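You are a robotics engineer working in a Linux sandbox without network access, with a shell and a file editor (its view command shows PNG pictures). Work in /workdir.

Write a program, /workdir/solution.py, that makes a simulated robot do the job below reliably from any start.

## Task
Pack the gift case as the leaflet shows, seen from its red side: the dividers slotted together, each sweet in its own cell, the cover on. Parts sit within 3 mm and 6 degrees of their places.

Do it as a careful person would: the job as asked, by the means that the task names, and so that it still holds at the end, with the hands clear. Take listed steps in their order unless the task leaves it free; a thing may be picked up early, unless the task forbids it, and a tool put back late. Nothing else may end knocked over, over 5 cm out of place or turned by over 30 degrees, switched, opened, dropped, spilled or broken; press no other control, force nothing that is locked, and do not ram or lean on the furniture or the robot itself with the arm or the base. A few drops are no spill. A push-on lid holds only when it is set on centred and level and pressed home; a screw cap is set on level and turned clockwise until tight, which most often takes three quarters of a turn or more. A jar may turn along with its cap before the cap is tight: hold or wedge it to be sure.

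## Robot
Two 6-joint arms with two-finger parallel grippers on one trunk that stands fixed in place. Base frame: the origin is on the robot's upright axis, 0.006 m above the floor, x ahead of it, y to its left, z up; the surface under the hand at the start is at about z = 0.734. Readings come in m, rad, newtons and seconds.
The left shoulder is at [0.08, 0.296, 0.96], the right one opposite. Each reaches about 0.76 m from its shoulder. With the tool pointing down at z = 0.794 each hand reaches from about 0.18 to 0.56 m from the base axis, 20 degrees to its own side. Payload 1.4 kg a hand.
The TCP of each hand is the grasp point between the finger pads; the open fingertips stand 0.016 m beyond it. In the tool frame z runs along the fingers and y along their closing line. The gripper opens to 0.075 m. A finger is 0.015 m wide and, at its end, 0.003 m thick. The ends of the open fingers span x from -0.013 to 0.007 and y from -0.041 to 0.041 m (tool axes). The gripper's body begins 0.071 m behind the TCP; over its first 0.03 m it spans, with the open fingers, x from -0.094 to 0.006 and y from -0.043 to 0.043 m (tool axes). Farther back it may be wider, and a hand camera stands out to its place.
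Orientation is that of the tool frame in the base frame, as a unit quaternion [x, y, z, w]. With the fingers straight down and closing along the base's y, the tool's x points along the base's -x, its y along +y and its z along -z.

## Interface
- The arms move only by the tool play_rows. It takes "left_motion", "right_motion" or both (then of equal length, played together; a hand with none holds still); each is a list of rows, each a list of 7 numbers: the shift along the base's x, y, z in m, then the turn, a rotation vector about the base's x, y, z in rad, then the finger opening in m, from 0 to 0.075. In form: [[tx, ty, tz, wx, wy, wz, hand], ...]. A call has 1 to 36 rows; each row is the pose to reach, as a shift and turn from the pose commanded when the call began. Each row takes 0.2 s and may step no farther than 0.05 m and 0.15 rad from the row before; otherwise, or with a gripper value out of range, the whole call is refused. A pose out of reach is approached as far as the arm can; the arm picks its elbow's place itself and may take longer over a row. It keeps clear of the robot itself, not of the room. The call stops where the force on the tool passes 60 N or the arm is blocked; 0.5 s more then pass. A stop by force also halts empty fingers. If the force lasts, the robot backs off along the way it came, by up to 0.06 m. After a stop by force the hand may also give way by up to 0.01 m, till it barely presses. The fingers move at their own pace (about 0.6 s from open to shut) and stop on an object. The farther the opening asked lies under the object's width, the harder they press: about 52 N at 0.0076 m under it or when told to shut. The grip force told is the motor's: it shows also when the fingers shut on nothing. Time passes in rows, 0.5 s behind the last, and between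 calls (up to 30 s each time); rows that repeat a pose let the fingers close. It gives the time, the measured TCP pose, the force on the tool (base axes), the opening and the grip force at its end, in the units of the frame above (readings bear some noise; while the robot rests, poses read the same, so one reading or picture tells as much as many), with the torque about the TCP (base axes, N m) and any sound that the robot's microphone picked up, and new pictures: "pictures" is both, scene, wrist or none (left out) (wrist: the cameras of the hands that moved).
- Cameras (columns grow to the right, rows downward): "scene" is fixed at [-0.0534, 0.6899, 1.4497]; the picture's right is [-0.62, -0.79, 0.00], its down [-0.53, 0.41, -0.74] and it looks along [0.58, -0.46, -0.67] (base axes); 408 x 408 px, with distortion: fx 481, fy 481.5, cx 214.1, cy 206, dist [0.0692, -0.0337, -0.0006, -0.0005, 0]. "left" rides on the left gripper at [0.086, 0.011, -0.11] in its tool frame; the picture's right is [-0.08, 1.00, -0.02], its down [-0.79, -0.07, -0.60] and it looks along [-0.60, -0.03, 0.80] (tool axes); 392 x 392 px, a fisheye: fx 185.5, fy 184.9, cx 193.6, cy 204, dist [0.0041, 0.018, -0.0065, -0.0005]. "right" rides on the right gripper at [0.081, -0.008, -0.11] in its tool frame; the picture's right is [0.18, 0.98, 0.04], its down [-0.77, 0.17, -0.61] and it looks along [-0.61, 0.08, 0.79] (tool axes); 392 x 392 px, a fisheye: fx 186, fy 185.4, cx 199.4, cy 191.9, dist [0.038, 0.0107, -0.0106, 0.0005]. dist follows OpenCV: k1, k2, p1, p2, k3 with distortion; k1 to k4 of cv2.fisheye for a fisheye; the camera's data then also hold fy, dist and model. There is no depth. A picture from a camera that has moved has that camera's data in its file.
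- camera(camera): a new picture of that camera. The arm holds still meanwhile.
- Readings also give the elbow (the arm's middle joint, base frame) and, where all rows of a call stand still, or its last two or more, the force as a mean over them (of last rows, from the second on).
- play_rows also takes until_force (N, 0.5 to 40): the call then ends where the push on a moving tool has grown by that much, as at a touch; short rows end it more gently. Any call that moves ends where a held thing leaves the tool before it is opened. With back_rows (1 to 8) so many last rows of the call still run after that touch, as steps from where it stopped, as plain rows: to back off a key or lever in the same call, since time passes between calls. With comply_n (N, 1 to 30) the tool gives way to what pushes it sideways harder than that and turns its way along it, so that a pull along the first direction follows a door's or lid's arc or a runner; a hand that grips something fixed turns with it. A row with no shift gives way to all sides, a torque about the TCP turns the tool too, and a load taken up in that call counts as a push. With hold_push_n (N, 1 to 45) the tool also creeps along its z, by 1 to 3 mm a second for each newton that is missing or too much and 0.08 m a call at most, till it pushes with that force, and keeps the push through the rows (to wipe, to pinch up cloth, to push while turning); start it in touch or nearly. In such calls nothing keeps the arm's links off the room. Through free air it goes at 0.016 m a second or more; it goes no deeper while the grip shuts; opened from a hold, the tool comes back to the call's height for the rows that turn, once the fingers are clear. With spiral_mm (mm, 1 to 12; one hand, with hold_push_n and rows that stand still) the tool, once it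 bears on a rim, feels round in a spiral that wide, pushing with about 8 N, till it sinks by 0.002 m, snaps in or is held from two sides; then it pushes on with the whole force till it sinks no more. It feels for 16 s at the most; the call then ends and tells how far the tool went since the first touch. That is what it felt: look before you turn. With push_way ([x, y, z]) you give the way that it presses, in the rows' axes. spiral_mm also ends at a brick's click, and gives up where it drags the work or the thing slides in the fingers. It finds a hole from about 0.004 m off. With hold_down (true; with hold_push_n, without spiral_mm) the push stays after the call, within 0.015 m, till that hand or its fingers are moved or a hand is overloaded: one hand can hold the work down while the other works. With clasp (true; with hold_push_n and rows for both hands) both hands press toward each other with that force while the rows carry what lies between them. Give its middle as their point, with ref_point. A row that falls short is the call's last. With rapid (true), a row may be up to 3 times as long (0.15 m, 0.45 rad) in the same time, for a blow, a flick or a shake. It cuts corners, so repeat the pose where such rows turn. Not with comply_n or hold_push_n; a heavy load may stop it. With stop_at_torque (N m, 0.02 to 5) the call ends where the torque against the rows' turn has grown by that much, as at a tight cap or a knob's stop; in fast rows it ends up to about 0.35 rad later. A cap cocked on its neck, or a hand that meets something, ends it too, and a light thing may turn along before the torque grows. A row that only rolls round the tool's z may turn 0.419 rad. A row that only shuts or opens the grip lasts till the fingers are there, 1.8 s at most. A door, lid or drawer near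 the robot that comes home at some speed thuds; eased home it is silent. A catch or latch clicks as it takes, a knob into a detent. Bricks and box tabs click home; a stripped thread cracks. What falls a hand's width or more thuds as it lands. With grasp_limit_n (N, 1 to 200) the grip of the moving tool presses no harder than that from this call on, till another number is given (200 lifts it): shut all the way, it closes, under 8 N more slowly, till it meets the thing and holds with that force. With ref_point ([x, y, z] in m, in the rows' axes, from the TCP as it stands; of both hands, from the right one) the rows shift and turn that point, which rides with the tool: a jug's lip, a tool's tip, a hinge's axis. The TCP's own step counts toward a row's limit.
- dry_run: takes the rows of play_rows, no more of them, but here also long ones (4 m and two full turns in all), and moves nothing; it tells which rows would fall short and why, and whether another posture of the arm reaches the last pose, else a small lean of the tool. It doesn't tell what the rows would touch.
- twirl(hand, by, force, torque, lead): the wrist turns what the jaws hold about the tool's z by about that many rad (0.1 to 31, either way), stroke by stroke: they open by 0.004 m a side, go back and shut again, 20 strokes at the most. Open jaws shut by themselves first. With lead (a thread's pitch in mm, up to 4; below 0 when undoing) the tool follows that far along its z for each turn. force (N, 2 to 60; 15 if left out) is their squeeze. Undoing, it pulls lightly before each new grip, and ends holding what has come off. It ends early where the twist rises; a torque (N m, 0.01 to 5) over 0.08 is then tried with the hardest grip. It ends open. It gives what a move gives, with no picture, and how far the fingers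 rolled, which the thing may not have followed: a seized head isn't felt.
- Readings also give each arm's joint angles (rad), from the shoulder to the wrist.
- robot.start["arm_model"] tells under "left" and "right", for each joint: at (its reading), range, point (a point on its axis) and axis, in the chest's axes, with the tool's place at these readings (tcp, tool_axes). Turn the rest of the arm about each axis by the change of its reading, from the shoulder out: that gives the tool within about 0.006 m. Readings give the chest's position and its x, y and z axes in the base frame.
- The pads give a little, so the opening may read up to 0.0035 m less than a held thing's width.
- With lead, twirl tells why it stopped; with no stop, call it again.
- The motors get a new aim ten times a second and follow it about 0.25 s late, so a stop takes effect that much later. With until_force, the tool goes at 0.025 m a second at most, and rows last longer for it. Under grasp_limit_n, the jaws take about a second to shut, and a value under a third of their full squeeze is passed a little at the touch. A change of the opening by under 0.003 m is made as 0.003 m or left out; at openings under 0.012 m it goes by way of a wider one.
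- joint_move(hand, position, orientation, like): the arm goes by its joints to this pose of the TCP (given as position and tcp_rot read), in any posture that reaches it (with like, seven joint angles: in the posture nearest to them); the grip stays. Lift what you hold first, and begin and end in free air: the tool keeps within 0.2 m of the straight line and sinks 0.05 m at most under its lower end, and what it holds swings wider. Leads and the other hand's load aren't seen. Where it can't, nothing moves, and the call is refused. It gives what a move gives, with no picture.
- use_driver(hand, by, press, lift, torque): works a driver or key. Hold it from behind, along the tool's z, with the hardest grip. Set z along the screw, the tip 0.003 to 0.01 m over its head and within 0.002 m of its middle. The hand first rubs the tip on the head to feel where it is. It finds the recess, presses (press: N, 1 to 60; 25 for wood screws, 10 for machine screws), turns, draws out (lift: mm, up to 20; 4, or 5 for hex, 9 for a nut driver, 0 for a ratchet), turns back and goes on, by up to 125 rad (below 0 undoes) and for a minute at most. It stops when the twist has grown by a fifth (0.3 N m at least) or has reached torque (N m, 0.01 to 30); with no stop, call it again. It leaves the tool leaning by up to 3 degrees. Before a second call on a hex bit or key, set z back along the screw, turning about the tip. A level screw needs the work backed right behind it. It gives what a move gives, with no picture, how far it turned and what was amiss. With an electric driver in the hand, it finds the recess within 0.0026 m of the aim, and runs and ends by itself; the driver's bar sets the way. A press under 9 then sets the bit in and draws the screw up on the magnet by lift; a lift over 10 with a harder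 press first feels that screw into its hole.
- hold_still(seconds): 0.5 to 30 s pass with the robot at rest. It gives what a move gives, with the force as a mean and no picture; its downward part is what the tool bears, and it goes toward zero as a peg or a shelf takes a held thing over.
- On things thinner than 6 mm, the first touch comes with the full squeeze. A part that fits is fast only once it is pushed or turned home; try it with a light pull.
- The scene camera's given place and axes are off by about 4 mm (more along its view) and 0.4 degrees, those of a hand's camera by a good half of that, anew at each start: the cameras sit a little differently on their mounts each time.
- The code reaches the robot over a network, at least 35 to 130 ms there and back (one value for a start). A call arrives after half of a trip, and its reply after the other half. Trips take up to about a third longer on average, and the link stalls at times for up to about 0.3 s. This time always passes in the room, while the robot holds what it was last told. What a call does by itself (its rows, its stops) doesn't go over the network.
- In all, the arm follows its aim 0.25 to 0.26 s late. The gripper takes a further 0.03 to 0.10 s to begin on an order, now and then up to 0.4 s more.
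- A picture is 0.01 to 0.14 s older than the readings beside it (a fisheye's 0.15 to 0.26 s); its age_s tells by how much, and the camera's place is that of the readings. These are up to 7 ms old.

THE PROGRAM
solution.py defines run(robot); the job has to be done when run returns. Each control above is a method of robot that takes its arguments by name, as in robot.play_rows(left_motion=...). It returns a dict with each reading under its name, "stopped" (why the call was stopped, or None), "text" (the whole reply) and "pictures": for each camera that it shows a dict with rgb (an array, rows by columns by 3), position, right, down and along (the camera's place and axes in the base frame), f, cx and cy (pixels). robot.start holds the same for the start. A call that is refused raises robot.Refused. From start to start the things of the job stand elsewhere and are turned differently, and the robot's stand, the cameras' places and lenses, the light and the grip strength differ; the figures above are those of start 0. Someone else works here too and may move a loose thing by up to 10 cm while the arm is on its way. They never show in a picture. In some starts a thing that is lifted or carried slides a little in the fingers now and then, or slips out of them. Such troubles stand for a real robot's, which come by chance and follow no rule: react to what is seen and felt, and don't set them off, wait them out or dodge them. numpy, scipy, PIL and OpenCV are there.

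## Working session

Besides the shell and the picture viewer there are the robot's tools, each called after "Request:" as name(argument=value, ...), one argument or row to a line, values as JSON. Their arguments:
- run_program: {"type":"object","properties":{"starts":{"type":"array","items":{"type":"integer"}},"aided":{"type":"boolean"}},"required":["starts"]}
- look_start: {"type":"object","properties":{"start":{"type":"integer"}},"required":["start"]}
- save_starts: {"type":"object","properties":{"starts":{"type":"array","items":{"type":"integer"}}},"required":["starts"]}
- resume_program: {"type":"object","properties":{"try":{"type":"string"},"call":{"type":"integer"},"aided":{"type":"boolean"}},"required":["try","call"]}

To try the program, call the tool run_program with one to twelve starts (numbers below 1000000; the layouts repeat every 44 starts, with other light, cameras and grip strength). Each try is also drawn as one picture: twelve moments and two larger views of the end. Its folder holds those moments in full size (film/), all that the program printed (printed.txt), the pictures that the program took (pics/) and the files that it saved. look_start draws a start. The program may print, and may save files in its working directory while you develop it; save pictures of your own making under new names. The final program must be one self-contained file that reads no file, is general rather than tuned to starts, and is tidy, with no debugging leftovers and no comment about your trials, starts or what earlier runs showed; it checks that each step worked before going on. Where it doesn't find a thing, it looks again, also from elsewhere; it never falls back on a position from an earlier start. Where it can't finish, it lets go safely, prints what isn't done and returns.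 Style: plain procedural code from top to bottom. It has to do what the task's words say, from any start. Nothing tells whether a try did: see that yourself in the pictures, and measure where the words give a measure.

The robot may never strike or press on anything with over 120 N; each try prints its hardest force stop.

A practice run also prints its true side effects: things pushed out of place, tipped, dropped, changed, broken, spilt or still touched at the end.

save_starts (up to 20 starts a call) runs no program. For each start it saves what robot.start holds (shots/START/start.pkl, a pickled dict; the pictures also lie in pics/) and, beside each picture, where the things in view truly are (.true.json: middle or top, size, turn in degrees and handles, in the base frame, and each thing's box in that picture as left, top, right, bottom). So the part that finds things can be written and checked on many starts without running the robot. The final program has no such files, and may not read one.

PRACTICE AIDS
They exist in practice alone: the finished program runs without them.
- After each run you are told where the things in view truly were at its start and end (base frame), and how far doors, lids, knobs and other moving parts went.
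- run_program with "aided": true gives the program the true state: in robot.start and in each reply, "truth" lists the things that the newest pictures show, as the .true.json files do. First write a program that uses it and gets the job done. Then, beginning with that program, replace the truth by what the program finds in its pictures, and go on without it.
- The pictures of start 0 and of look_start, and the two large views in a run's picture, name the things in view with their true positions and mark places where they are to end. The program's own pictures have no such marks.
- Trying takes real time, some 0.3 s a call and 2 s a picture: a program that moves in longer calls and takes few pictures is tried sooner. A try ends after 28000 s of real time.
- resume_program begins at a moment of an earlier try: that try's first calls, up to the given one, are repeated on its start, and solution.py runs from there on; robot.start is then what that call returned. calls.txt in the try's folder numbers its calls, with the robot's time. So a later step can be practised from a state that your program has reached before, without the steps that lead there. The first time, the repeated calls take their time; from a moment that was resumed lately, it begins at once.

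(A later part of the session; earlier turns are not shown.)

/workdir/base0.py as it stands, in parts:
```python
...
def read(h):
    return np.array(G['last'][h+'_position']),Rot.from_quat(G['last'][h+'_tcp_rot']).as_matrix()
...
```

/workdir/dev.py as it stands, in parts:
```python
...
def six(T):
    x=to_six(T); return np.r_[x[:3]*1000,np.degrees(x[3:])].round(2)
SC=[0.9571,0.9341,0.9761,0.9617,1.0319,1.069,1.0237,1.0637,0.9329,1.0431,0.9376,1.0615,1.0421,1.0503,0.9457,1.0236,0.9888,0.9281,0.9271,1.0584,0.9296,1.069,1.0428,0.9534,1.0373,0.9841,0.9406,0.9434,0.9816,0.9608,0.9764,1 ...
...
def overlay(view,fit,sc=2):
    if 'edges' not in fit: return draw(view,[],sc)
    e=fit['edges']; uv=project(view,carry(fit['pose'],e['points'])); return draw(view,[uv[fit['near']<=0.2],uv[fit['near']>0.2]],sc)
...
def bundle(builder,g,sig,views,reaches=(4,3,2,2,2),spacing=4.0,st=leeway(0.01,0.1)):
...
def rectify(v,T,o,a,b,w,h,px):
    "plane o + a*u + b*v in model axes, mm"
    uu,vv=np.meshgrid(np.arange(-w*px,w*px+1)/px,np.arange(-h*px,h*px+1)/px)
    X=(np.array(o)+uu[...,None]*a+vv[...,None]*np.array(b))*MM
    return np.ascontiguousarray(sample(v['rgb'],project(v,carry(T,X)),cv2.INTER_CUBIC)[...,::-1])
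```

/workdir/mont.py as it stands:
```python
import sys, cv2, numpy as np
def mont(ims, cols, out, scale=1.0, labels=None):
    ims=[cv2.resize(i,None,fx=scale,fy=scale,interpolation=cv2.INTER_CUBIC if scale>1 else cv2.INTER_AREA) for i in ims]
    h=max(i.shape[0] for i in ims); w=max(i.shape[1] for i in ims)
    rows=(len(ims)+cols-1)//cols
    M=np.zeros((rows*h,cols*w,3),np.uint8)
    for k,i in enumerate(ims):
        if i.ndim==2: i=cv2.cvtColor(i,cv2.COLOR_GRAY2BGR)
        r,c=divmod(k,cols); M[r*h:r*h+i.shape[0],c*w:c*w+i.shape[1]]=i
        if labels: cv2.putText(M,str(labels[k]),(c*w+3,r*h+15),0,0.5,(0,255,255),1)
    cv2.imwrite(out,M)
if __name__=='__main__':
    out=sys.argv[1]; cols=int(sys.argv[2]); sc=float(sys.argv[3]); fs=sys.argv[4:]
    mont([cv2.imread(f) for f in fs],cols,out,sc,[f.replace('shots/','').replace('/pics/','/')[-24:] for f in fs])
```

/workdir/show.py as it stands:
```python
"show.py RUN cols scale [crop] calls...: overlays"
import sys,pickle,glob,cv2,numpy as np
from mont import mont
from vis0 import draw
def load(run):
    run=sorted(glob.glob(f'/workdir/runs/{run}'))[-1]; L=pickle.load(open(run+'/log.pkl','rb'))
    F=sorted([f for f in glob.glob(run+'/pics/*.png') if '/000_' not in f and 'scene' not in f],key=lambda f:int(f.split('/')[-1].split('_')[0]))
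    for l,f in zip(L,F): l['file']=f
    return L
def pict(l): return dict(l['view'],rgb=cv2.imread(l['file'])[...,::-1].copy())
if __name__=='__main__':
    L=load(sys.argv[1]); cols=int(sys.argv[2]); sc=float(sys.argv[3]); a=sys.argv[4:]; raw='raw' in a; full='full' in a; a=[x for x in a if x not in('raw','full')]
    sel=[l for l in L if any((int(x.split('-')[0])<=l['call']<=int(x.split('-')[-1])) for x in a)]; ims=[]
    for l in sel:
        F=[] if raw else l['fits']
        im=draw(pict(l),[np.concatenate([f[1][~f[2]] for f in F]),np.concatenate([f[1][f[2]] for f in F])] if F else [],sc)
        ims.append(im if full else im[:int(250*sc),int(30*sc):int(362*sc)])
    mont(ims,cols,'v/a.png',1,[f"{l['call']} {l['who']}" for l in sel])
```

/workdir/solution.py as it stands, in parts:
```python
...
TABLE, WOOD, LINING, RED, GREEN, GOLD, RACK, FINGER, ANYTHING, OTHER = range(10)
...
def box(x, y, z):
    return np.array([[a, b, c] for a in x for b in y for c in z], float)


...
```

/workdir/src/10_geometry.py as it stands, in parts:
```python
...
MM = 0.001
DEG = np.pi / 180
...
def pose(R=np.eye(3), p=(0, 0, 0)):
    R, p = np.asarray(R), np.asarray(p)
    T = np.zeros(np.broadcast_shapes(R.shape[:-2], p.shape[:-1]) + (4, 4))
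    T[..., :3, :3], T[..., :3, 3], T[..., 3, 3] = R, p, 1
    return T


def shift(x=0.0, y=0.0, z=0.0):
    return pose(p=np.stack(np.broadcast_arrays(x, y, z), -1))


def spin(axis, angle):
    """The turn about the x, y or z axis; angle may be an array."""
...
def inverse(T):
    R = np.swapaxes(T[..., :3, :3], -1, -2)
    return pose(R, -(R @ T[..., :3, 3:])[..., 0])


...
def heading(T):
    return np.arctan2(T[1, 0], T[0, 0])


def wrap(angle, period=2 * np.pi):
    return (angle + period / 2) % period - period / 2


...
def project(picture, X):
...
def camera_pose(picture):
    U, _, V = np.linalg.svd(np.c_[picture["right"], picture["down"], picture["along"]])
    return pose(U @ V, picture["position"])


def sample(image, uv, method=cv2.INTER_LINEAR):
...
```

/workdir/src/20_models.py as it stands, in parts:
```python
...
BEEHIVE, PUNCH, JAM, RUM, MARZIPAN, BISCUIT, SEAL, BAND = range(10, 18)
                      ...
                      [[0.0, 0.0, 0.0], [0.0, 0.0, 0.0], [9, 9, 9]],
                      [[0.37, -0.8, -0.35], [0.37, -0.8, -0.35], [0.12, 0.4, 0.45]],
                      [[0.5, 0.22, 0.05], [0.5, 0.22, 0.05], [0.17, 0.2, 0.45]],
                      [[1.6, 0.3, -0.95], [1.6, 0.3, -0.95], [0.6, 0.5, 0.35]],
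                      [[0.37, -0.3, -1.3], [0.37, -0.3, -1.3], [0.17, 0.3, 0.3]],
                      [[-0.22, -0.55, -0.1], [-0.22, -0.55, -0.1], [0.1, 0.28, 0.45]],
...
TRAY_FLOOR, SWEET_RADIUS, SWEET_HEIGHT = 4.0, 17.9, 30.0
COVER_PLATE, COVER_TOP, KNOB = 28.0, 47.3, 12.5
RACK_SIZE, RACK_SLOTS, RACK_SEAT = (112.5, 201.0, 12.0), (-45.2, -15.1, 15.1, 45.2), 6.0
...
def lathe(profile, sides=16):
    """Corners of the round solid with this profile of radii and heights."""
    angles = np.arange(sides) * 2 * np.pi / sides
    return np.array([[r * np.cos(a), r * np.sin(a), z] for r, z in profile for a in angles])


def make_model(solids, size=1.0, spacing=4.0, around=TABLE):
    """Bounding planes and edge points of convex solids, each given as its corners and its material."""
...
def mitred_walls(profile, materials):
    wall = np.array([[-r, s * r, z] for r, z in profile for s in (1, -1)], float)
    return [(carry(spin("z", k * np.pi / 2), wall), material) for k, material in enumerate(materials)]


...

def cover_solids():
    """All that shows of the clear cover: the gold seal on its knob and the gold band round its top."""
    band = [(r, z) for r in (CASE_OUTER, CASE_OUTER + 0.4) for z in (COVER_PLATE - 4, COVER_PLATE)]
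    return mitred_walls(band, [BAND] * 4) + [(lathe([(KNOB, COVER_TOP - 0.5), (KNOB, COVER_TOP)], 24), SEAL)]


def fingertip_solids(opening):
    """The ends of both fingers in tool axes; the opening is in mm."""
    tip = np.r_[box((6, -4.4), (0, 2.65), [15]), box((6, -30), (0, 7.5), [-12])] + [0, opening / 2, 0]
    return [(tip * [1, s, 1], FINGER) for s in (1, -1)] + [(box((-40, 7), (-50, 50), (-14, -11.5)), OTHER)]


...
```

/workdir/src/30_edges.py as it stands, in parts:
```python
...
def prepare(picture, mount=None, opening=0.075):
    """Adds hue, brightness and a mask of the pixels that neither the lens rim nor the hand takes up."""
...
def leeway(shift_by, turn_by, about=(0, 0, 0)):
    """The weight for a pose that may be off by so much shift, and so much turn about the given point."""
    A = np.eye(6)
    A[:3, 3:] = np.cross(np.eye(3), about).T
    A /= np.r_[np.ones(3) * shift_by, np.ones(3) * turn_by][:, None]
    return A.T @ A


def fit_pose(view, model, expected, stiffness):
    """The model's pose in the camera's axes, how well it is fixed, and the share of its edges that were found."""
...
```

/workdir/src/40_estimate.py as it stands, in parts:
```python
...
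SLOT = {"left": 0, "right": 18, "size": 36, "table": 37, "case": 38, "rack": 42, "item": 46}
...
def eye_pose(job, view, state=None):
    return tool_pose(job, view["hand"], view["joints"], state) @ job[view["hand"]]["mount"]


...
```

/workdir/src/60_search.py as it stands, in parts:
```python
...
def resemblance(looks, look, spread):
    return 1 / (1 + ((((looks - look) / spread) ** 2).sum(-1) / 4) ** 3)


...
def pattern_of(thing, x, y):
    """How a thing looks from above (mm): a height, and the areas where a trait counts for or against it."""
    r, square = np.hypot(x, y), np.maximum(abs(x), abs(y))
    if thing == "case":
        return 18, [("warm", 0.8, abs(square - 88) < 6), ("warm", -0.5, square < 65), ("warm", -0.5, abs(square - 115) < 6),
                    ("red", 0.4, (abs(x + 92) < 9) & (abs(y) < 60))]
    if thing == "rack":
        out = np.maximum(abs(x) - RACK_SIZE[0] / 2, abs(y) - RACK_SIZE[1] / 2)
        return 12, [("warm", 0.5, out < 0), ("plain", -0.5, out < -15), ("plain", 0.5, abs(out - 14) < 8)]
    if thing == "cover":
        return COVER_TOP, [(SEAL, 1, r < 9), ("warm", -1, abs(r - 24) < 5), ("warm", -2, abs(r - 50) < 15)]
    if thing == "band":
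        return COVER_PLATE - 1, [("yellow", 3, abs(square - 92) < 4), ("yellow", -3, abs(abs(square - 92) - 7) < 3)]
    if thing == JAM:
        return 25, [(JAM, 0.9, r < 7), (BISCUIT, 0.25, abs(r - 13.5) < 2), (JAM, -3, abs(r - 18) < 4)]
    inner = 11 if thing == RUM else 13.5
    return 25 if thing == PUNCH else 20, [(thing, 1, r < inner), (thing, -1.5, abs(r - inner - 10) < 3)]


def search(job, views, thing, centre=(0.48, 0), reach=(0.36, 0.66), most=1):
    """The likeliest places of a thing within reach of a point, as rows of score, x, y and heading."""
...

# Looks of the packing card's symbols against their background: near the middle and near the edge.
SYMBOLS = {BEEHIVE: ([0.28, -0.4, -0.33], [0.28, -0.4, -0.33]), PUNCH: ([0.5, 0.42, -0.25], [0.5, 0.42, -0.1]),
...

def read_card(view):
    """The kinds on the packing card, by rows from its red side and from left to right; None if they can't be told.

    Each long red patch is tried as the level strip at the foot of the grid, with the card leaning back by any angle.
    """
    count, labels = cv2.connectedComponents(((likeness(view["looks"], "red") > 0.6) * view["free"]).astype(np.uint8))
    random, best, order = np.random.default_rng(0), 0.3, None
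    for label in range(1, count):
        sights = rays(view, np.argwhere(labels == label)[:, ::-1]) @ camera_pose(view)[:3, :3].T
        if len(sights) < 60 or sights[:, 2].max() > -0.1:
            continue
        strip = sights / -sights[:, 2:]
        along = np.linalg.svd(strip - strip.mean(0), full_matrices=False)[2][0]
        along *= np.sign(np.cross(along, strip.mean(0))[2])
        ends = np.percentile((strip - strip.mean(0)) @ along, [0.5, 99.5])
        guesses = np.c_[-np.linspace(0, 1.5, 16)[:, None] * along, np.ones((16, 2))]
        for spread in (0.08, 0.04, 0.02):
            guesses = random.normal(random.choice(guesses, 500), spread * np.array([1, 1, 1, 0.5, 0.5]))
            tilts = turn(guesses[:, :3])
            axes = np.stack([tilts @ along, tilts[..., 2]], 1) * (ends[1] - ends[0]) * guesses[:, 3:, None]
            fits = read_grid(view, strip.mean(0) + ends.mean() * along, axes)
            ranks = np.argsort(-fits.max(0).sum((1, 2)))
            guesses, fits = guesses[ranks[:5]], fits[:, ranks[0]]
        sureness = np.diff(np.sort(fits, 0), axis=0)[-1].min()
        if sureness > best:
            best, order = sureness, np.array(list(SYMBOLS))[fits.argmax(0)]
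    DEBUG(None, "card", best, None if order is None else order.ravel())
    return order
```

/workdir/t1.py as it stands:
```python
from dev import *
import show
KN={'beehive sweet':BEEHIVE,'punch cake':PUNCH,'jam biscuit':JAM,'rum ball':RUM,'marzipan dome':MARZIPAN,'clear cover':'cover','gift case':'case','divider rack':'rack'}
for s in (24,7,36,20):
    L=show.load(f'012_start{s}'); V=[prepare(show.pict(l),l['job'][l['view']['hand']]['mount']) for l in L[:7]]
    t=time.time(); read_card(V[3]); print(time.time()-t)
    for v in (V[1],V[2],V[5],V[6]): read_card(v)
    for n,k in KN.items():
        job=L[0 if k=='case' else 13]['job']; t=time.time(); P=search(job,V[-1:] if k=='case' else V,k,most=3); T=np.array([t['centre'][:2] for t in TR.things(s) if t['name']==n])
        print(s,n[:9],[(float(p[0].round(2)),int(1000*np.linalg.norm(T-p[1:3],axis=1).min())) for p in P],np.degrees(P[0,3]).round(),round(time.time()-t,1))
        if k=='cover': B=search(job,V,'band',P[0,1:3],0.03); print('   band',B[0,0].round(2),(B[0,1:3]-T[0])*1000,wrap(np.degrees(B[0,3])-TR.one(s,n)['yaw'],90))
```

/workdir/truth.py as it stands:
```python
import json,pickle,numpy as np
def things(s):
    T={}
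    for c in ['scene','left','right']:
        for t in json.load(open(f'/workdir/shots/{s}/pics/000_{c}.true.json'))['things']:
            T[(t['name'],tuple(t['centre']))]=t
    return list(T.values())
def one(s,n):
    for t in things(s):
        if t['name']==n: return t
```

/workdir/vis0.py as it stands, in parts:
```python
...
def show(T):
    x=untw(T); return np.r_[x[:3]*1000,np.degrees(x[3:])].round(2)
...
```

View /workdir/v/a.png

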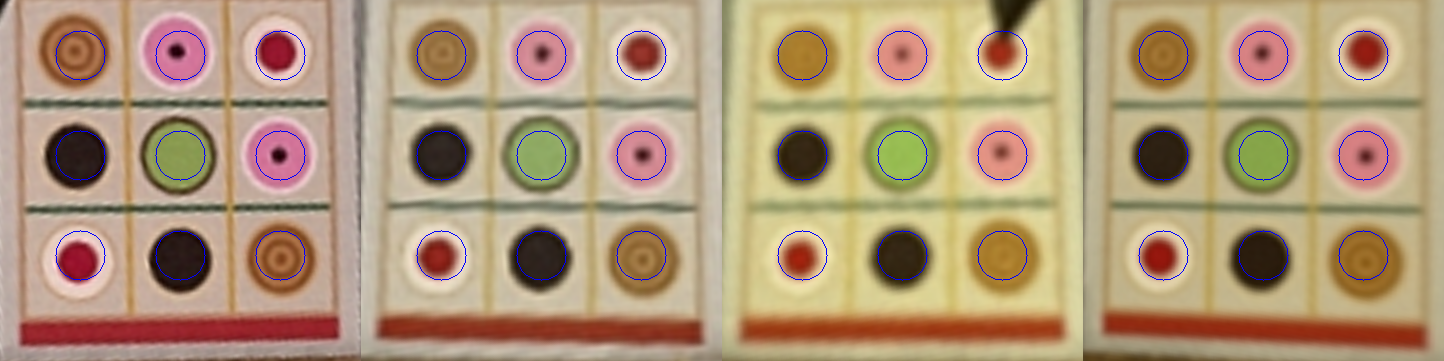

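```bash
cd /workdir && python3 - <<'EOF'
s=open('src/60_search.py').read()
a=s.index("# Looks of the packing card's"); b=s.index('def read_card')
s=s[:a]+'''# The packing card's symbols: their looks against the background, and their radius as a share of the grid's width.
SYMBOLS = {BEEHIVE: ([0.3, -0.45, -0.4], 0.095), PUNCH: ([0.45, 0.38, -0.1], 0.09), JAM: ([1.1, 0.2, -0.75], 0.06),
           RUM: ([0.2, 0.1, -1.25], 0.09), MARZIPAN: ([-0.26, -0.36, -0.15], 0.095)}


def read_grid(view, middle, axes):
    """How well each kind suits each cell, for grids over this strip with these level and upward axes."""
    cells = (np.arange(-1, 2) + 1j * (np.arange(3)[:, None] + 0.72))[..., None] / 3

    def looks_at(*radii):
        spots = cells + np.outer(radii, np.exp(np.arange(6) * np.pi / 3 * 1j)).ravel()
        points = middle + np.einsum("rcsk,nkj->nrcsj", np.stack([spots.real, spots.imag], -1), axes)
        uv = project(view, points @ camera_pose(view)[:3, :3])
        return sample(view["looks"], uv) + 9 * (1 - sample(view["free"], uv))[..., None]

    around = looks_at(0.14)
    paper = np.median(around, (1, 2, 3), keepdims=True)
    fits = [resemblance(looks_at(0.5 * radius, 0.75j * radius) - paper, look, [0.08, 0.2, 0.2] + np.abs(look) * [0.25, 0.3, 0.15])
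            for look, radius in SYMBOLS.values()]
    return np.mean(fits, -1) * resemblance(around, paper, [0.1, 0.25, 0.25]).mean(-1)


'''+s[b:]
s=s.replace("        if sureness > best:","        if sureness > best and len(np.unique(fits.argmax(0))) == len(SYMBOLS):")
s=s.replace('''[(JAM, 0.9, r < 7), (BISCUIT, 0.25, abs(r - 13.5) < 2), (JAM, -3, abs(r - 18) < 4)]''','''[("red", 0.6, r < 7), (BISCUIT, 0.5, abs(r - 13.5) < 2), ("red", -2, abs(r - 17) < 4)]''')
open('src/60_search.py','w').write(s)
s=open('src/20_models.py').read()
s=s.replace("[[0.5, 0.22, 0.05], [0.5, 0.22, 0.05]","[[0.53, 0.27, 0.1], [0.53, 0.27, 0.1]").replace("[[0.37, -0.3, -1.3], [0.37, -0.3, -1.3], [0.17, 0.3, 0.3]]","[[0.37, -0.4, -1.3], [0.37, -0.4, -1.3], [0.13, 0.3, 0.3]]").replace("[[0.37, -0.8, -0.35], [0.37, -0.8, -0.35], [0.12, 0.4, 0.45]]","[[0.37, -0.85, -0.4], [0.37, -0.85, -0.4], [0.11, 0.4, 0.35]]")
open('src/20_models.py','w').write(s)
EOF
python3 t1.py | grep -E "card 0.[0-9][0-9]|bee|jam|rum|punch"; cat > t2.py <<'EOF'
from dev import *
import show,dev
def cov(g):
    dev.COVER_PLATE,dev.KNOB=g[0],g[1]
    band=[(r,z) for r in (g[2],g[2]+0.4) for z in (g[0]-g[3],g[0])]
    return mitred_walls(band,[BAND]*4)+[(lathe([(g[1],COVER_TOP-0.5),(g[1],COVER_TOP)],24),SEAL)]
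g=[28,12.5,92,4]; views=[]; ims=[]
for s in (24,7,36,20):
    L=show.load(f'011_start{s}'); t=TR.one(s,'clear cover')
    for l in L[-2:]+[L[5]]:
        a=l['job'][l['view']['hand']]; v=prepare(show.pict(l),a['mount'],a['width']); job=L[-1]['job']
        p=search(job,[v],'cover',t['centre'],0.1)[0]; B=search(job,[v],'band',p[1:3],0.03)[0]
        T=inverse(eye_pose(job,v))@shift(p[1],p[2],job['state'][SLOT['table']])@spin('z',B[3])
        f=fit_pose(v,make_model(cov(g),SC[s]),T,leeway(5*MM,np.array([.5,.5,2])*DEG)); print(s,p[0].round(2),B[0].round(2),f['share'].round(2),len(f['near']),six(inverse(T)@f['pose']),wrap(np.degrees(heading(eye_pose(job,v)@f['pose']))-t['yaw'],90).round(1))
        views.append([v,f['pose'],SC[s],T]); ims.append(overlay(v,f,2)[:400])
g=bundle(cov,g,[2,1,0.1,1],views,reaches=(3,2,2,2),st=leeway(8*MM,0.4*DEG))
mont([ims[i] for i in (0,3,6,10)],2,'v/a.png',1,['']*4)
EOF
python3 t2.py
```

```text
24 beehive s [(0.79, 9), (0.75, 8), (0.29, 507)] 0.0 0.4
24 punch cak [(0.88, 4), (0.78, 6), (0.18, 136)] 0.0 0.3
24 jam biscu [(1.04, 4), (0.99, 7), (0.5, 333)] 0.0 0.3
24 rum ball [(0.8, 5), (0.72, 4), (0.38, 84)] 0.0 0.3
7 beehive s [(0.86, 8), (0.84, 8), (0.35, 371)] 0.0 0.4
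7 punch cak [(0.93, 4), (0.88, 6), (0.12, 50)] 0.0 0.4
7 jam biscu [(1.05, 5), (1.03, 5), (0.5, 1014)] 0.0 0.4
7 rum ball [(0.67, 6), (0.62, 5), (0.4, 918)] 0.0 0.3
36 beehive s [(0.74, 7), (0.58, 5), (0.37, 924)] 0.0 0.4
36 punch cak [(0.84, 5), (0.73, 2), (0.08, 158)] 0.0 0.4
36 jam biscu [(1.09, 2), (1.09, 1), (0.52, 645)] 0.0 0.5
36 rum ball [(0.56, 3), (0.43, 3), (0.27, 168)] 0.0 0.4
card 0.31510659308215955 [12 13 10 13 14 11 10 11 12]
20 beehive s [(0.72, 4), (0.7, 2), (0.35, 181)] 0.0 0.5
20 punch cak [(0.73, 2), (0.72, 1), (0.19, 66)] 0.0 0.5
20 jam biscu [(1.07, 2), (1.06, 3), (0.5, 339)] 0.0 0.5
20 rum ball [(0.73, 3), (0.71, 0), (0.26, 172)] 0.0 0.5
24 0.93 0.71 0.6 325 [ 1.08 -3.41 -0.94 -0.15 -0.01  0.18] -0.8
24 1.0 0.58 0.61 302 [ 1.9  -1.6  -0.94  0.13 -0.1   0.29] -0.7
24 0.91 0.61 0.77 400 [-3.07 -1.25  0.82 -0.15 -0.24  0.09] -0.9
7 0.78 0.95 0.45 405 [ 8.1   1.01 -2.86  0.29  0.11  0.37] 1.4
7 0.82 0.89 0.51 406 [-1.39  2.03 -1.94 -0.46 -0.27 -0.53] 0.5
7 0.97 0.52 0.63 408 [ 4.08  0.84 -3.52  0.24  0.47  0.65] 1.6
36 0.69 0.87 0.4 386 [-4.04  1.82 -1.75  0.42  0.63 -0.23] 0.8
36 0.79 0.53 0.31 337 [-2.51  2.03 -0.85 -0.3  -0.05 -1.48] -0.5
36 0.98 0.51 0.61 408 [-1.83  1.25  2.94 -0.1   0.15 -0.63] 0.4
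20 0.96 0.5 0.39 411 [ 1.54 -0.07  3.44 -0.33 -0.42  0.01] -1.0
20 0.93 0.45 0.51 330 [-0.06  0.08  5.51 -0.23 -0.27  0.23] -0.8
20 0.96 0.49 0.72 410 [-0.2  -1.11  1.3  -0.11 -0.11  0.14] -0.9
[28.57 13.   91.99  6.77] 0.355 sd [0.27 0.1  0.1  0.16]
```

View /workdir/v/a.png

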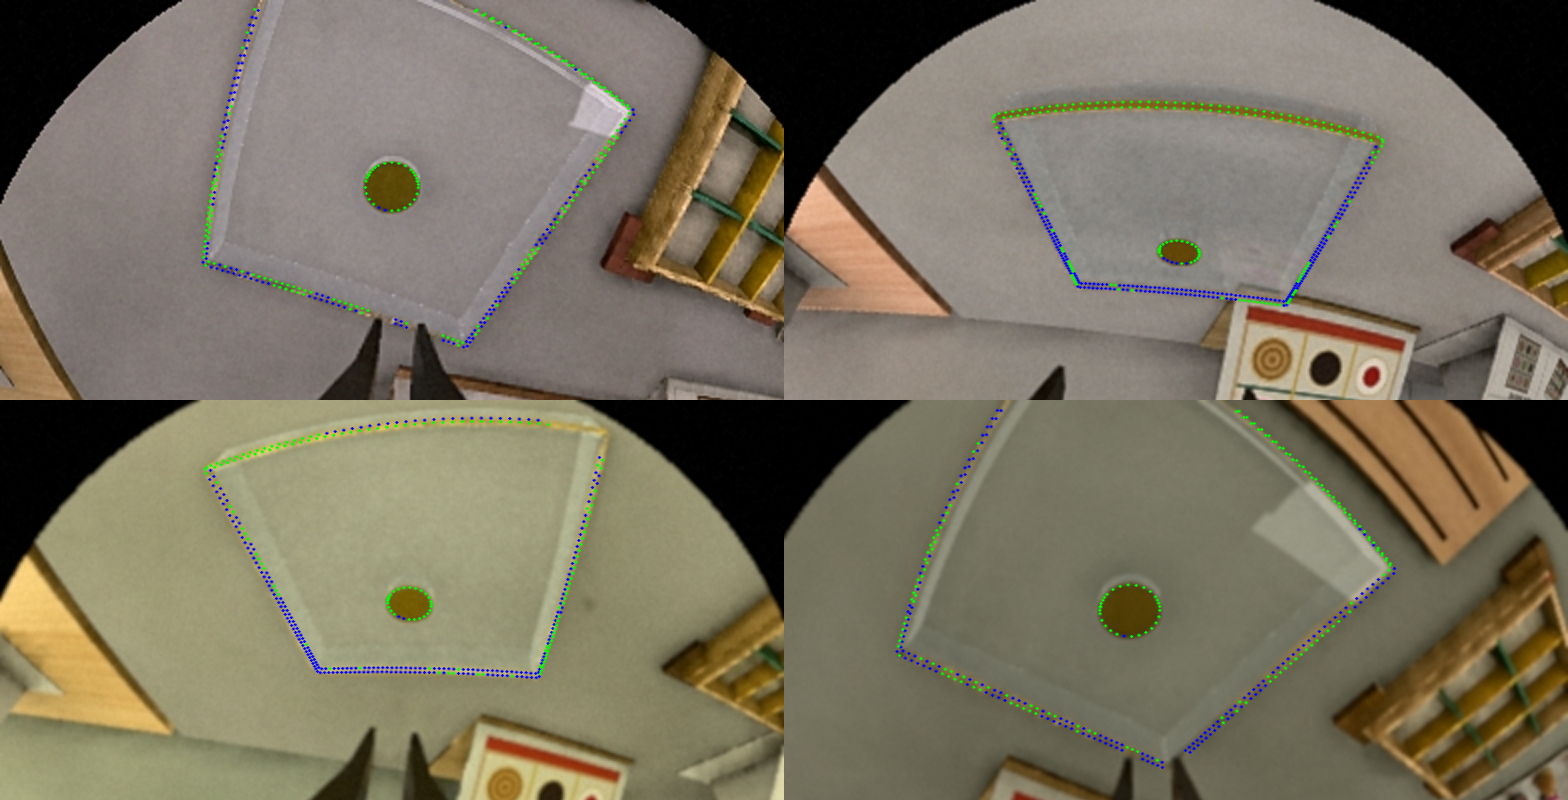

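```bash
cd /workdir && python3 - <<'EOF'
s=open('src/60_search.py').read()
s=s.replace("np.exp(np.arange(6) * np.pi / 3 * 1j)).ravel()","[1, 1j, -1, -1j]).ravel()").replace("looks_at(0.14)","looks_at(0.12 + 0.12j)").replace("looks_at(0.5 * radius, 0.75j * radius)","looks_at(0.5 * radius, (0.5 + 0.5j) * radius)")
s=s.replace("np.ones((16, 2))]","np.full((16, 2), 0.97)]")
open('src/60_search.py','w').write(s)
s=open('t2.py').read()
s=s.replace("g[2]+0.4","g[2]+0.6").replace(",24),SEAL)]",",24),SEAL),(box((-g[2],g[2]),(-g[2],g[2]),(0,g[0]-0.05)),ANYTHING)]").replace("g=[28,12.5,92,4]","m0=make_model; dev.make_model=make_model=lambda a,b,c=4: m0(a,b,c,ANYTHING)\ng=[28.5,13,91.5,6]")
open('t2.py','w').write(s)
EOF
python3 t1.py | grep -E "card 0.[0-9][0-9]"; python3 t2.py
```

```text
24 0.93 0.71 0.93 322 [ 1.11 -3.59 -1.94 -0.26  0.2   0.37] -0.6
24 1.0 0.58 0.91 299 [ 1.63 -1.9  -2.23 -0.24  0.5   0.29] -0.7
24 0.91 0.62 0.92 399 [-3.35 -1.39 -0.81 -0.15  0.28  0.16] -0.8
7 0.78 0.94 0.9 405 [ 8.67  0.32 -4.63 -0.26  0.43 -0.02] 1.0
7 0.82 0.88 0.84 404 [-0.94  1.83 -3.96 -0.37  0.23 -0.39] 0.6
7 0.97 0.53 0.68 406 [ 4.27  0.99 -5.16  0.35  1.23  0.78] 1.8
36 0.69 0.88 0.9 387 [-3.53  1.92 -1.59  0.22  0.08 -0.73] 0.3
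36 0.79 0.54 0.75 334 [-2.26  1.66 -1.31 -0.64  0.04 -1.08] -0.1
36 0.98 0.51 0.71 405 [-1.74  1.37  1.69 -0.15  0.84 -0.76] 0.2
20 0.96 0.53 0.74 407 [ 2.06  0.1   0.98 -0.23 -0.62 -0.2 ] -1.2
20 0.93 0.47 0.82 325 [-0.3  -0.08  4.07 -0.61 -0.15  0.01] -1.0
20 0.96 0.49 0.78 408 [-0.71 -1.2   0.3  -0.05  0.43  0.13] -0.9
[26.97 12.98 91.5   6.  ] 0.296 sd [0.26 0.1  0.1  0.29]
```

```bash
cd /workdir && python3 - <<'EOF'
s=open('src/20_models.py').read()
a=s.index('def cover_solids'); b=s.index('def fingertip_solids')
s=s[:a]+'''def cover_solids():
    """All that shows of the clear cover is the gold seal on its knob, and from outside the gold band round its top."""
    band = [(r, z) for r in (91.5, 92.1) for z in (COVER_PLATE - 6, COVER_PLATE + 0.05)]
    body, seal = box((-91.5, 91.5), (-91.5, 91.5), (0, COVER_PLATE)), lathe([(KNOB, COVER_TOP - 0.5), (KNOB, COVER_TOP)], 24)
    return mitred_walls(band, [BAND] * 4) + [(body, ANYTHING), (seal, SEAL)]


'''+s[b:]
s=s.replace("28.0, 47.3, 12.5","27.3, 47.3, 13.0")
open('src/20_models.py','w').write(s)
EOF
cat > t2.py <<'EOF'
from dev import *
import show,dev
src=open('src/60_search.py').read().replace("    return np.mean(fits, -1) * resemblance(around","    LAST.append((np.mean(fits,-1),resemblance(around, paper, [0.1, 0.25, 0.25]).mean(-1),paper,looks_at(0.04,0.03+0.03j)-paper))\n    return np.mean(fits, -1) * resemblance(around")
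exec(src,dev.__dict__); dev.LAST=[]
for s in (24,7,36,20):
    L=show.load(f'011_start{s}'); l=L[3]; v=prepare(show.pict(l),l['job']['right']['mount']); dev.LAST.clear(); dev.read_card(v)
    f,a,p,x=max(dev.LAST,key=lambda x:(x[0].max(0)*x[1]).sum((1,2)).max()); i=(f.max(0)*a).sum((1,2)).argmax(); print(f[:,i].max(0).ravel().round(2),np.sort(f[:,i],0)[-2].ravel().round(2),a[i].ravel().round(2),p[i].ravel()); print(np.median(x[i],2).reshape(9,3)[[0,1,2,4,5]].round(2).ravel())
EOF
python3 t2.py
```

```text
card 0.3 None
[0.55 0.89 0.99 0.98 0.98 1.   1.   1.   0.72] [0.39 0.02 0.08 0.02 0.04 0.29 0.12 0.24 0.32] [1. 1. 1. 1. 1. 1. 1. 1. 1.] [ 0.057 -0.046  0.338]
[ 1.05  0.38 -0.85  0.26  0.   -1.64  0.33 -0.45 -0.63 -0.23 -0.51 -0.35  0.43  0.34 -0.13]
card 0.3 None
[0.84 0.98 1.   0.98 1.   0.99 1.   0.99 0.81] [0.45 0.03 0.09 0.03 0.05 0.37 0.13 0.38 0.53] [1. 1. 1. 1. 1. 1. 1. 1. 1.] [ 0.005 -0.076  0.234]
[ 0.77 -0.04 -0.86  0.16 -0.01 -1.49  0.22 -0.43 -0.56 -0.22 -0.37 -0.31  0.36  0.19 -0.2 ]
card 0.3 None
[0.71 0.65 0.99 0.68 1.   0.98 0.99 0.95 0.06] [0.57 0.02 0.03 0.06 0.04 0.33 0.05 0.32 0.05] [1.   1.   1.   1.   1.   1.   1.   1.   0.75] [ 0.025 -0.071  0.263]
[ 0.63 -0.07 -0.68  0.21 -0.22 -1.53  0.25 -0.61 -0.59 -0.25 -0.44 -0.3   0.38  0.22 -0.15]
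card 0.3 None
[0.69 0.45 0.94 0.79 0.98 1.   0.99 1.   0.85] [0.41 0.02 0.02 0.03 0.03 0.25 0.05 0.26 0.42] [1. 1. 1. 1. 1. 1. 1. 1. 1.] [ 0.023 -0.058  0.263]
[ 0.85 -0.05 -0.83  0.27 -0.28 -1.67  0.28 -0.7  -0.67 -0.26 -0.51 -0.35  0.43  0.26 -0.2 ]
```

```bash
cd /workdir && python3 - <<'EOF'
s=open('src/60_search.py').read()
a=s.index("SYMBOLS = {"); b=s.index('def read_grid')
s=s[:a]+'''SYMBOLS = {BEEHIVE: ([0.27, -0.6, -0.6], 0.095), PUNCH: ([0.41, 0.25, -0.17], 0.09), JAM: ([0.9, 0.08, -0.8], 0.055),
           RUM: ([0.22, -0.12, -1.55], 0.09), MARZIPAN: ([-0.24, -0.47, -0.33], 0.095)}


'''+s[b:]
s=s.replace("[0.08, 0.2, 0.2] + np.abs(look) * [0.25, 0.3, 0.15]","[0.08, 0.25, 0.17] + np.abs(look) * [0.22, 0.25, 0.15]")
open('src/60_search.py','w').write(s)
EOF
python3 t1.py | grep -E "card 0.[0-9][0-9]"; sed -n 55,110p src/60_search.py
```

```text
card 0.4735200998217426 [12 13 10 13 14 11 10 11 12]
        areas = pattern_of(thing, u * np.cos(yaw) + v * np.sin(yaw), v * np.cos(yaw) - u * np.sin(yaw))[1]
        scores.append(sum(cv2.filter2D(maps[trait] / total, -1, worth * area / area.sum()) for trait, worth, area in areas))
    score, places = np.full(x.shape, -1.0), []
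    score[half:-half, half:-half] = np.max(scores, 0)[half:-half, half:-half]
    score[np.min([np.linalg.norm((points - job[hand]["links"]["root"])[..., :2], axis=2) for hand in HANDS], 0) > 0.78] = -1
    for _ in range(most):
        i, j = np.unravel_index(score.argmax(), score.shape)
        places.append([score[i, j], x[i, j], y[i, j], yaws[np.argmax([s[i, j] for s in scores])] * DEG])
        score[np.hypot(x - x[i, j], y - y[i, j]) < 0.0005 * pixel * half] = -1
    return np.array(places)


# The packing card's symbols: their looks against the background, and their radius as a share of the grid's width.
SYMBOLS = {BEEHIVE: ([0.27, -0.6, -0.6], 0.095), PUNCH: ([0.41, 0.25, -0.17], 0.09), JAM: ([0.9, 0.08, -0.8], 0.055),
           RUM: ([0.22, -0.12, -1.55], 0.09), MARZIPAN: ([-0.24, -0.47, -0.33], 0.095)}


def read_grid(view, middle, axes):
    """How well each kind suits each cell, for grids over this strip with these level and upward axes."""
    cells = (np.arange(-1, 2) + 1j * (np.arange(3)[:, None] + 0.72))[..., None] / 3

    def looks_at(*radii):
        spots = cells + np.outer(radii, [1, 1j, -1, -1j]).ravel()
        points = middle + np.einsum("rcsk,nkj->nrcsj", np.stack([spots.real, spots.imag], -1), axes)
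        uv = project(view, points @ camera_pose(view)[:3, :3])
        return sample(view["looks"], uv) + 9 * (1 - sample(view["free"], uv))[..., None]

    around = looks_at(0.12 + 0.12j)
    paper = np.median(around, (1, 2, 3), keepdims=True)
    fits = [resemblance(looks_at(0.5 * radius, (0.5 + 0.5j) * radius) - paper, look, [0.08, 0.25, 0.17] + np.abs(look) * [0.22, 0.25, 0.15])
            for look, radius in SYMBOLS.values()]
    return np.mean(fits, -1) * resemblance(around, paper, [0.1, 0.25, 0.25]).mean(-1)


def read_card(view):
    """The kinds on the packing card, by rows from its red side and from left to right; None if they can't be told.

    Each long red patch is tried as the level strip at the foot of the grid, with the card leaning back by any angle.
    """
    count, labels = cv2.connectedComponents(((likeness(view["looks"], "red") > 0.6) * view["free"]).astype(np.uint8))
    random, best, order = np.random.default_rng(0), 0.3, None
    for label in range(1, count):
        sights = rays(view, np.argwhere(labels == label)[:, ::-1]) @ camera_pose(view)[:3, :3].T
        if len(sights) < 60 or sights[:, 2].max() > -0.1:
            continue
        strip = sights / -sights[:, 2:]
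        along = np.linalg.svd(strip - strip.mean(0), full_matrices=False)[2][0]
        along *= np.sign(np.cross(along, strip.mean(0))[2])
        ends = np.percentile((strip - strip.mean(0)) @ along, [0.5, 99.5])
        guesses = np.c_[-np.linspace(0, 1.5, 16)[:, None] * along, np.full((16, 2), 0.97)]
        for spread in (0.08, 0.04, 0.02):
            guesses = random.normal(random.choice(guesses, 500), spread * np.array([1, 1, 1, 0.5, 0.5]))
            tilts = turn(guesses[:, :3])
            axes = np.stack([tilts @ along, tilts[..., 2]], 1) * (ends[1] - ends[0]) * guesses[:, 3:, None]
            fits = read_grid(view, strip.mean(0) + ends.mean() * along, axes)
            ranks = np.argsort(-fits.max(0).sum((1, 2)))
```

```bash
cd /workdir && python3 - <<'EOF'
s=open('src/60_search.py').read()
a=s.index("    paper = np.median(around"); b=s.index('    return np.mean(fits, -1) * res')
s=s[:a]+'''    paper, fits = np.median(around, (1, 2, 3), keepdims=True), []
    symbols = np.array([look for look, _ in SYMBOLS.values()])
    for k, (_, radius) in enumerate(SYMBOLS.values()):
        looks = looks_at(0.5 * radius, (0.5 + 0.5j) * radius) - paper
        alike = resemblance(looks[..., None, :], symbols, [0.08, 0.25, 0.17] + abs(symbols) * [0.22, 0.25, 0.15])
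        fits.append(alike[..., k] * (alike.argmax(-1) == k))
'''+s[b:]
s=s.replace("np.random.default_rng(0), 0.3, None","np.random.default_rng(0), 0.4, None")
open('src/60_search.py','w').write(s)
EOF
cat > t2.py <<'EOF'
from dev import *
import show,dev
for r in ('011','012'):
  for s in (24,7,36,20):
    L=show.load(f'{r}_start{s}'); print(s)
    for l in L[1:4]+L[5:7]+(L[-2:] if r=='011' else []):
        a=l['job'][l['view']['hand']]; read_card(prepare(show.pict(l),a['mount'],a['width']))
EOF
python3 t2.py | tr '\n' ' ' | sed -E 's/card 0.4 None/-/g; s/(0\.[0-9][0-9])[0-9]+/\1/g; s/\[12 13 10 13 14 11 10 11 12\]/OK/g'
```

```text
24 - - - - - - - 7 - - card 0.47 OK - - - - 36 - - - - - - - 20 - - - - - - - 24 - - - - - 7 - - card 0.52 OK - - 36 - - - - - 20 - - - - - 
```

```bash
cd /workdir && cat > t3.py <<'EOF'
from dev import *
import show,dev
rg=read_grid; last=[]
def spy(view,m,axes):
    f=rg(view,m,axes); sc=f.max(0).sum((1,2)); last.append((sc.max(),m,axes[sc.argmax()],f[:,sc.argmax()])); return f
dev.read_grid=spy; ims=[]
for s in (24,7,36,20):
    L=show.load(f'011_start{s}'); l=L[3]; v=prepare(show.pict(l),l['job']['right']['mount']); last.clear(); read_card(v)
    sc,m,ax,f=max(last,key=lambda x:x[0]); print(f.max(0).ravel().round(2),np.sort(f,0)[-2].ravel().round(2),f.argmax(0).ravel())
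    ims.append(rectify(v,inverse(pose(camera_pose(v)[:3,:3])),(m+0.5*ax[1])/MM,ax[0]/MM/300,-ax[1]/MM/300,180,180,1))
    for i in range(3):
        for j in range(3): cv2.circle(ims[-1],(80+100*i,258-100*j),12,(255,0,0))
mont(ims,4,'v/a.png',1,['']*8)
EOF
python3 t3.py
```

```text
card 0.4 None
[0.48 1.   1.   1.   1.   1.   1.   1.   0.49] [0.04 0.   0.   0.   0.   0.3  0.   0.27 0.4 ] [1 3 0 3 4 1 0 1 1]
card 0.4782043947400026 [12 13 10 13 14 11 10 11 12]
[0.95 1.   1.   0.99 1.   1.   0.99 1.   0.99] [0.47 0.   0.   0.   0.   0.   0.   0.   0.43] [2 3 0 3 4 1 0 1 2]
card 0.4 None
[0.96 1.   1.   0.98 1.   1.   1.   0.99 0.06] [0.46 0.   0.   0.   0.   0.08 0.   0.   0.  ] [2 3 0 3 4 1 0 1 1]
card 0.4 None
[0.61 0.99 1.   1.   1.   1.   1.   1.   0.89] [0.46 0.   0.   0.   0.   0.08 0.   0.08 0.47] [2 3 0 3 4 1 0 1 2]
```

View /workdir/v/a.png

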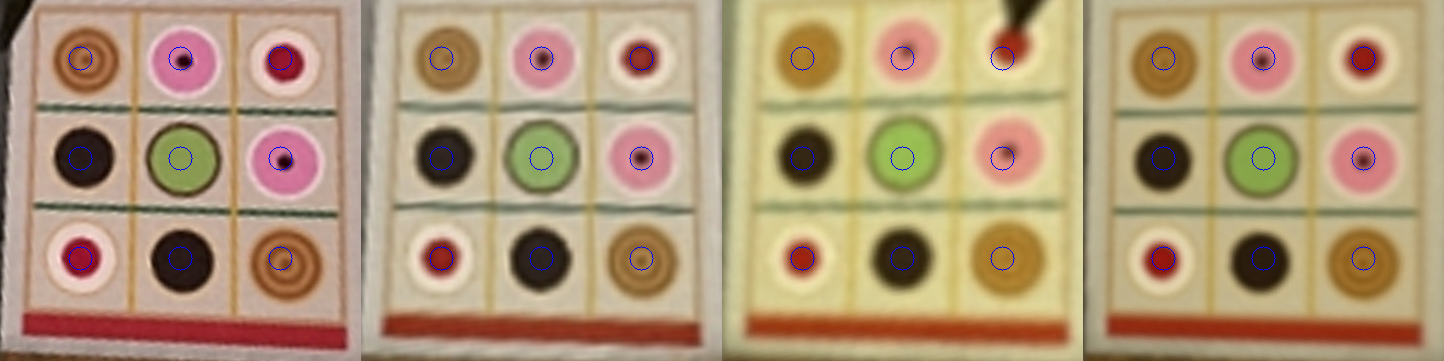

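```bash
cd /workdir && python3 - <<'EOF'
s=open('src/60_search.py').read()
a=s.index("# The packing card's symbols"); b=s.index('def read_card')
s=s[:a]+'''# Looks of the packing card's symbols against their background: of the least red part and of the reddest part.
SYMBOLS = {BEEHIVE: [[0.25, -0.58, -0.55], [0.32, -0.62, -0.68]], PUNCH: [[0.36, 0.22, -0.1], [0.46, 0.29, -0.25]],
           JAM: [[0.08, 0.04, 0.05], [0.95, 0.1, -0.85]], RUM: [[0.16, -0.12, -1.45], [0.26, -0.12, -1.55]],
           MARZIPAN: [[-0.25, -0.47, -0.33], [-0.21, -0.45, -0.36]]}


def read_grid(view, middle, axes):
    """How well each kind suits each cell, for grids over this strip with these level and upward axes."""
    cells = (np.arange(-1, 2) + 1j * (np.arange(3)[:, None] + 0.72))[..., None] / 3
    spots = cells + np.r_[(0.12 + 0.12j) * 1j ** np.arange(4), 0.0175 * np.sqrt(np.arange(1, 26)) * np.exp(2.4j * np.arange(25))]
    points = middle + np.einsum("rcsk,nkj->nrcsj", np.stack([spots.real, spots.imag], -1), axes)
    uv = project(view, points @ camera_pose(view)[:3, :3])
    around, inside = np.split(sample(view["looks"], uv), [4], 3)
    paper = np.median(around, (1, 2, 3), keepdims=True)
    inside = np.take_along_axis(inside - paper, np.argsort(inside[..., :1], 3), 3)
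    parts = np.stack([inside[..., 1:9, :].mean(3), inside[..., -5:, :].mean(3)], 3)
    fits = [resemblance(parts, looks, [0.08, 0.25, 0.2] + np.abs(looks) * [0.25, 0.25, 0.15]) for looks in SYMBOLS.values()]
    return np.prod(fits, -1) * resemblance(around, paper, [0.1, 0.25, 0.25]).mean(-1) * sample(view["free"], uv).mean(-1) ** 2


'''+s[b:]
open('src/60_search.py','w').write(s)
EOF
python3 t2.py | tr '\n' ' ' | sed -E 's/card 0.4 None/-/g; s/(0\.[0-9][0-9])[0-9]+/\1/g; s/\[12 13 10 13 14 11 10 11 12\]/OK/g'; echo; python3 t3.py
```

```text
24 - - - - - - - 7 - - card 0.92 OK - - - - 36 - - - - - - - 20 card 0.80 OK - card 0.82 OK - - - - 24 - - - - - 7 - - card 0.91 OK - - 36 - - - - - 20 card 0.80 OK - card 0.79 OK - - 
card 0.4 None
[0.06 0.99 1.   0.99 1.   0.94 1.   0.86 0.95] [0.   0.   0.03 0.01 0.   0.36 0.05 0.25 0.  ] [2 3 0 3 4 1 0 1 2]
card 0.9237464690863989 [12 13 10 13 14 11 10 11 12]
[0.99 1.   1.   0.99 1.   1.   0.98 1.   1.  ] [0.   0.   0.05 0.01 0.   0.07 0.05 0.07 0.03] [2 3 0 3 4 1 0 1 2]
card 0.4 None
[0.98 0.99 1.   0.97 1.   1.   1.   0.98 0.3 ] [0.01 0.02 0.01 0.03 0.   0.18 0.02 0.27 0.  ] [2 3 0 3 4 1 0 1 2]
card 0.8224807107848715 [12 13 10 13 14 11 10 11 12]
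[0.82 0.99 1.   0.99 1.   1.   1.   1.   0.98] [0.   0.01 0.01 0.01 0.   0.03 0.02 0.03 0.  ] [2 3 0 3 4 1 0 1 2]
```

```bash
cd /workdir && python3 - <<'EOF'
s=open('src/60_search.py').read()
s=s.replace("inside[..., -5:, :].mean(3)], 3)\n","inside[..., -5:, :].mean(3)], 3).clip([-0.35, -0.85, -1.7], [1, 0.33, 1])\n")
open('src/60_search.py','w').write(s)
EOF
python3 t2.py | tr '\n' ' ' | sed -E 's/card 0.4 None/-/g; s/(0\.[0-9][0-9])[0-9]+/\1/g; s/\[12 13 10 13 14 11 10 11 12\]/OK/g'; echo; python3 - <<'EOF'
import sys; sys.path.insert(0,'/workdir')
import truth as TR, pickle
print({t['name'] for t in TR.things(0)}); print(pickle.load(open('/workdir/shots/0/start.pkl','rb')).keys())
EOF
ls shots/0 shots/0/pics; grep -l "gift case" t*.py | head
```

```text
24 - - card 0.89 OK - - - - 7 - - card 0.90 OK - - - - 36 - - - - - - - 20 card 0.80 OK - card 0.90 OK - - - - 24 - - card 0.89 OK - - 7 - - card 0.92 OK - - 36 - - - - - 20 card 0.82 OK - card 0.85 OK - - 
{'clear cover', 'beehive sweet', 'marzipan dome', 'divider rack', 'gold divider', 'rum ball', 'jam biscuit', 'punch cake', 'green divider', 'sweets tray'}
dict_keys(['stopped', 'text', 'clock', 'left_position', 'left_tcp_rot', 'left_ft_force', 'left_ft_torque', 'left_grip_width', 'left_gripper_force', 'left_joint angles', 'left_elbow', 'right_position', 'right_tcp_rot', 'right_ft_force', 'right_ft_torque', 'right_grip_width', 'right_gripper_force', 'right_joint angles', 'right_elbow', 'chest position', 'chest axes', 'pictures', 'arm_model'])
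shots/0:
pics
start.pkl

shots/0/pics:
000_left.json
000_left.png
000_left.true.json
000_right.json
000_right.png
000_right.true.json
000_scene.json
000_scene.png
000_scene.true.json
t1.py
t8.py
```

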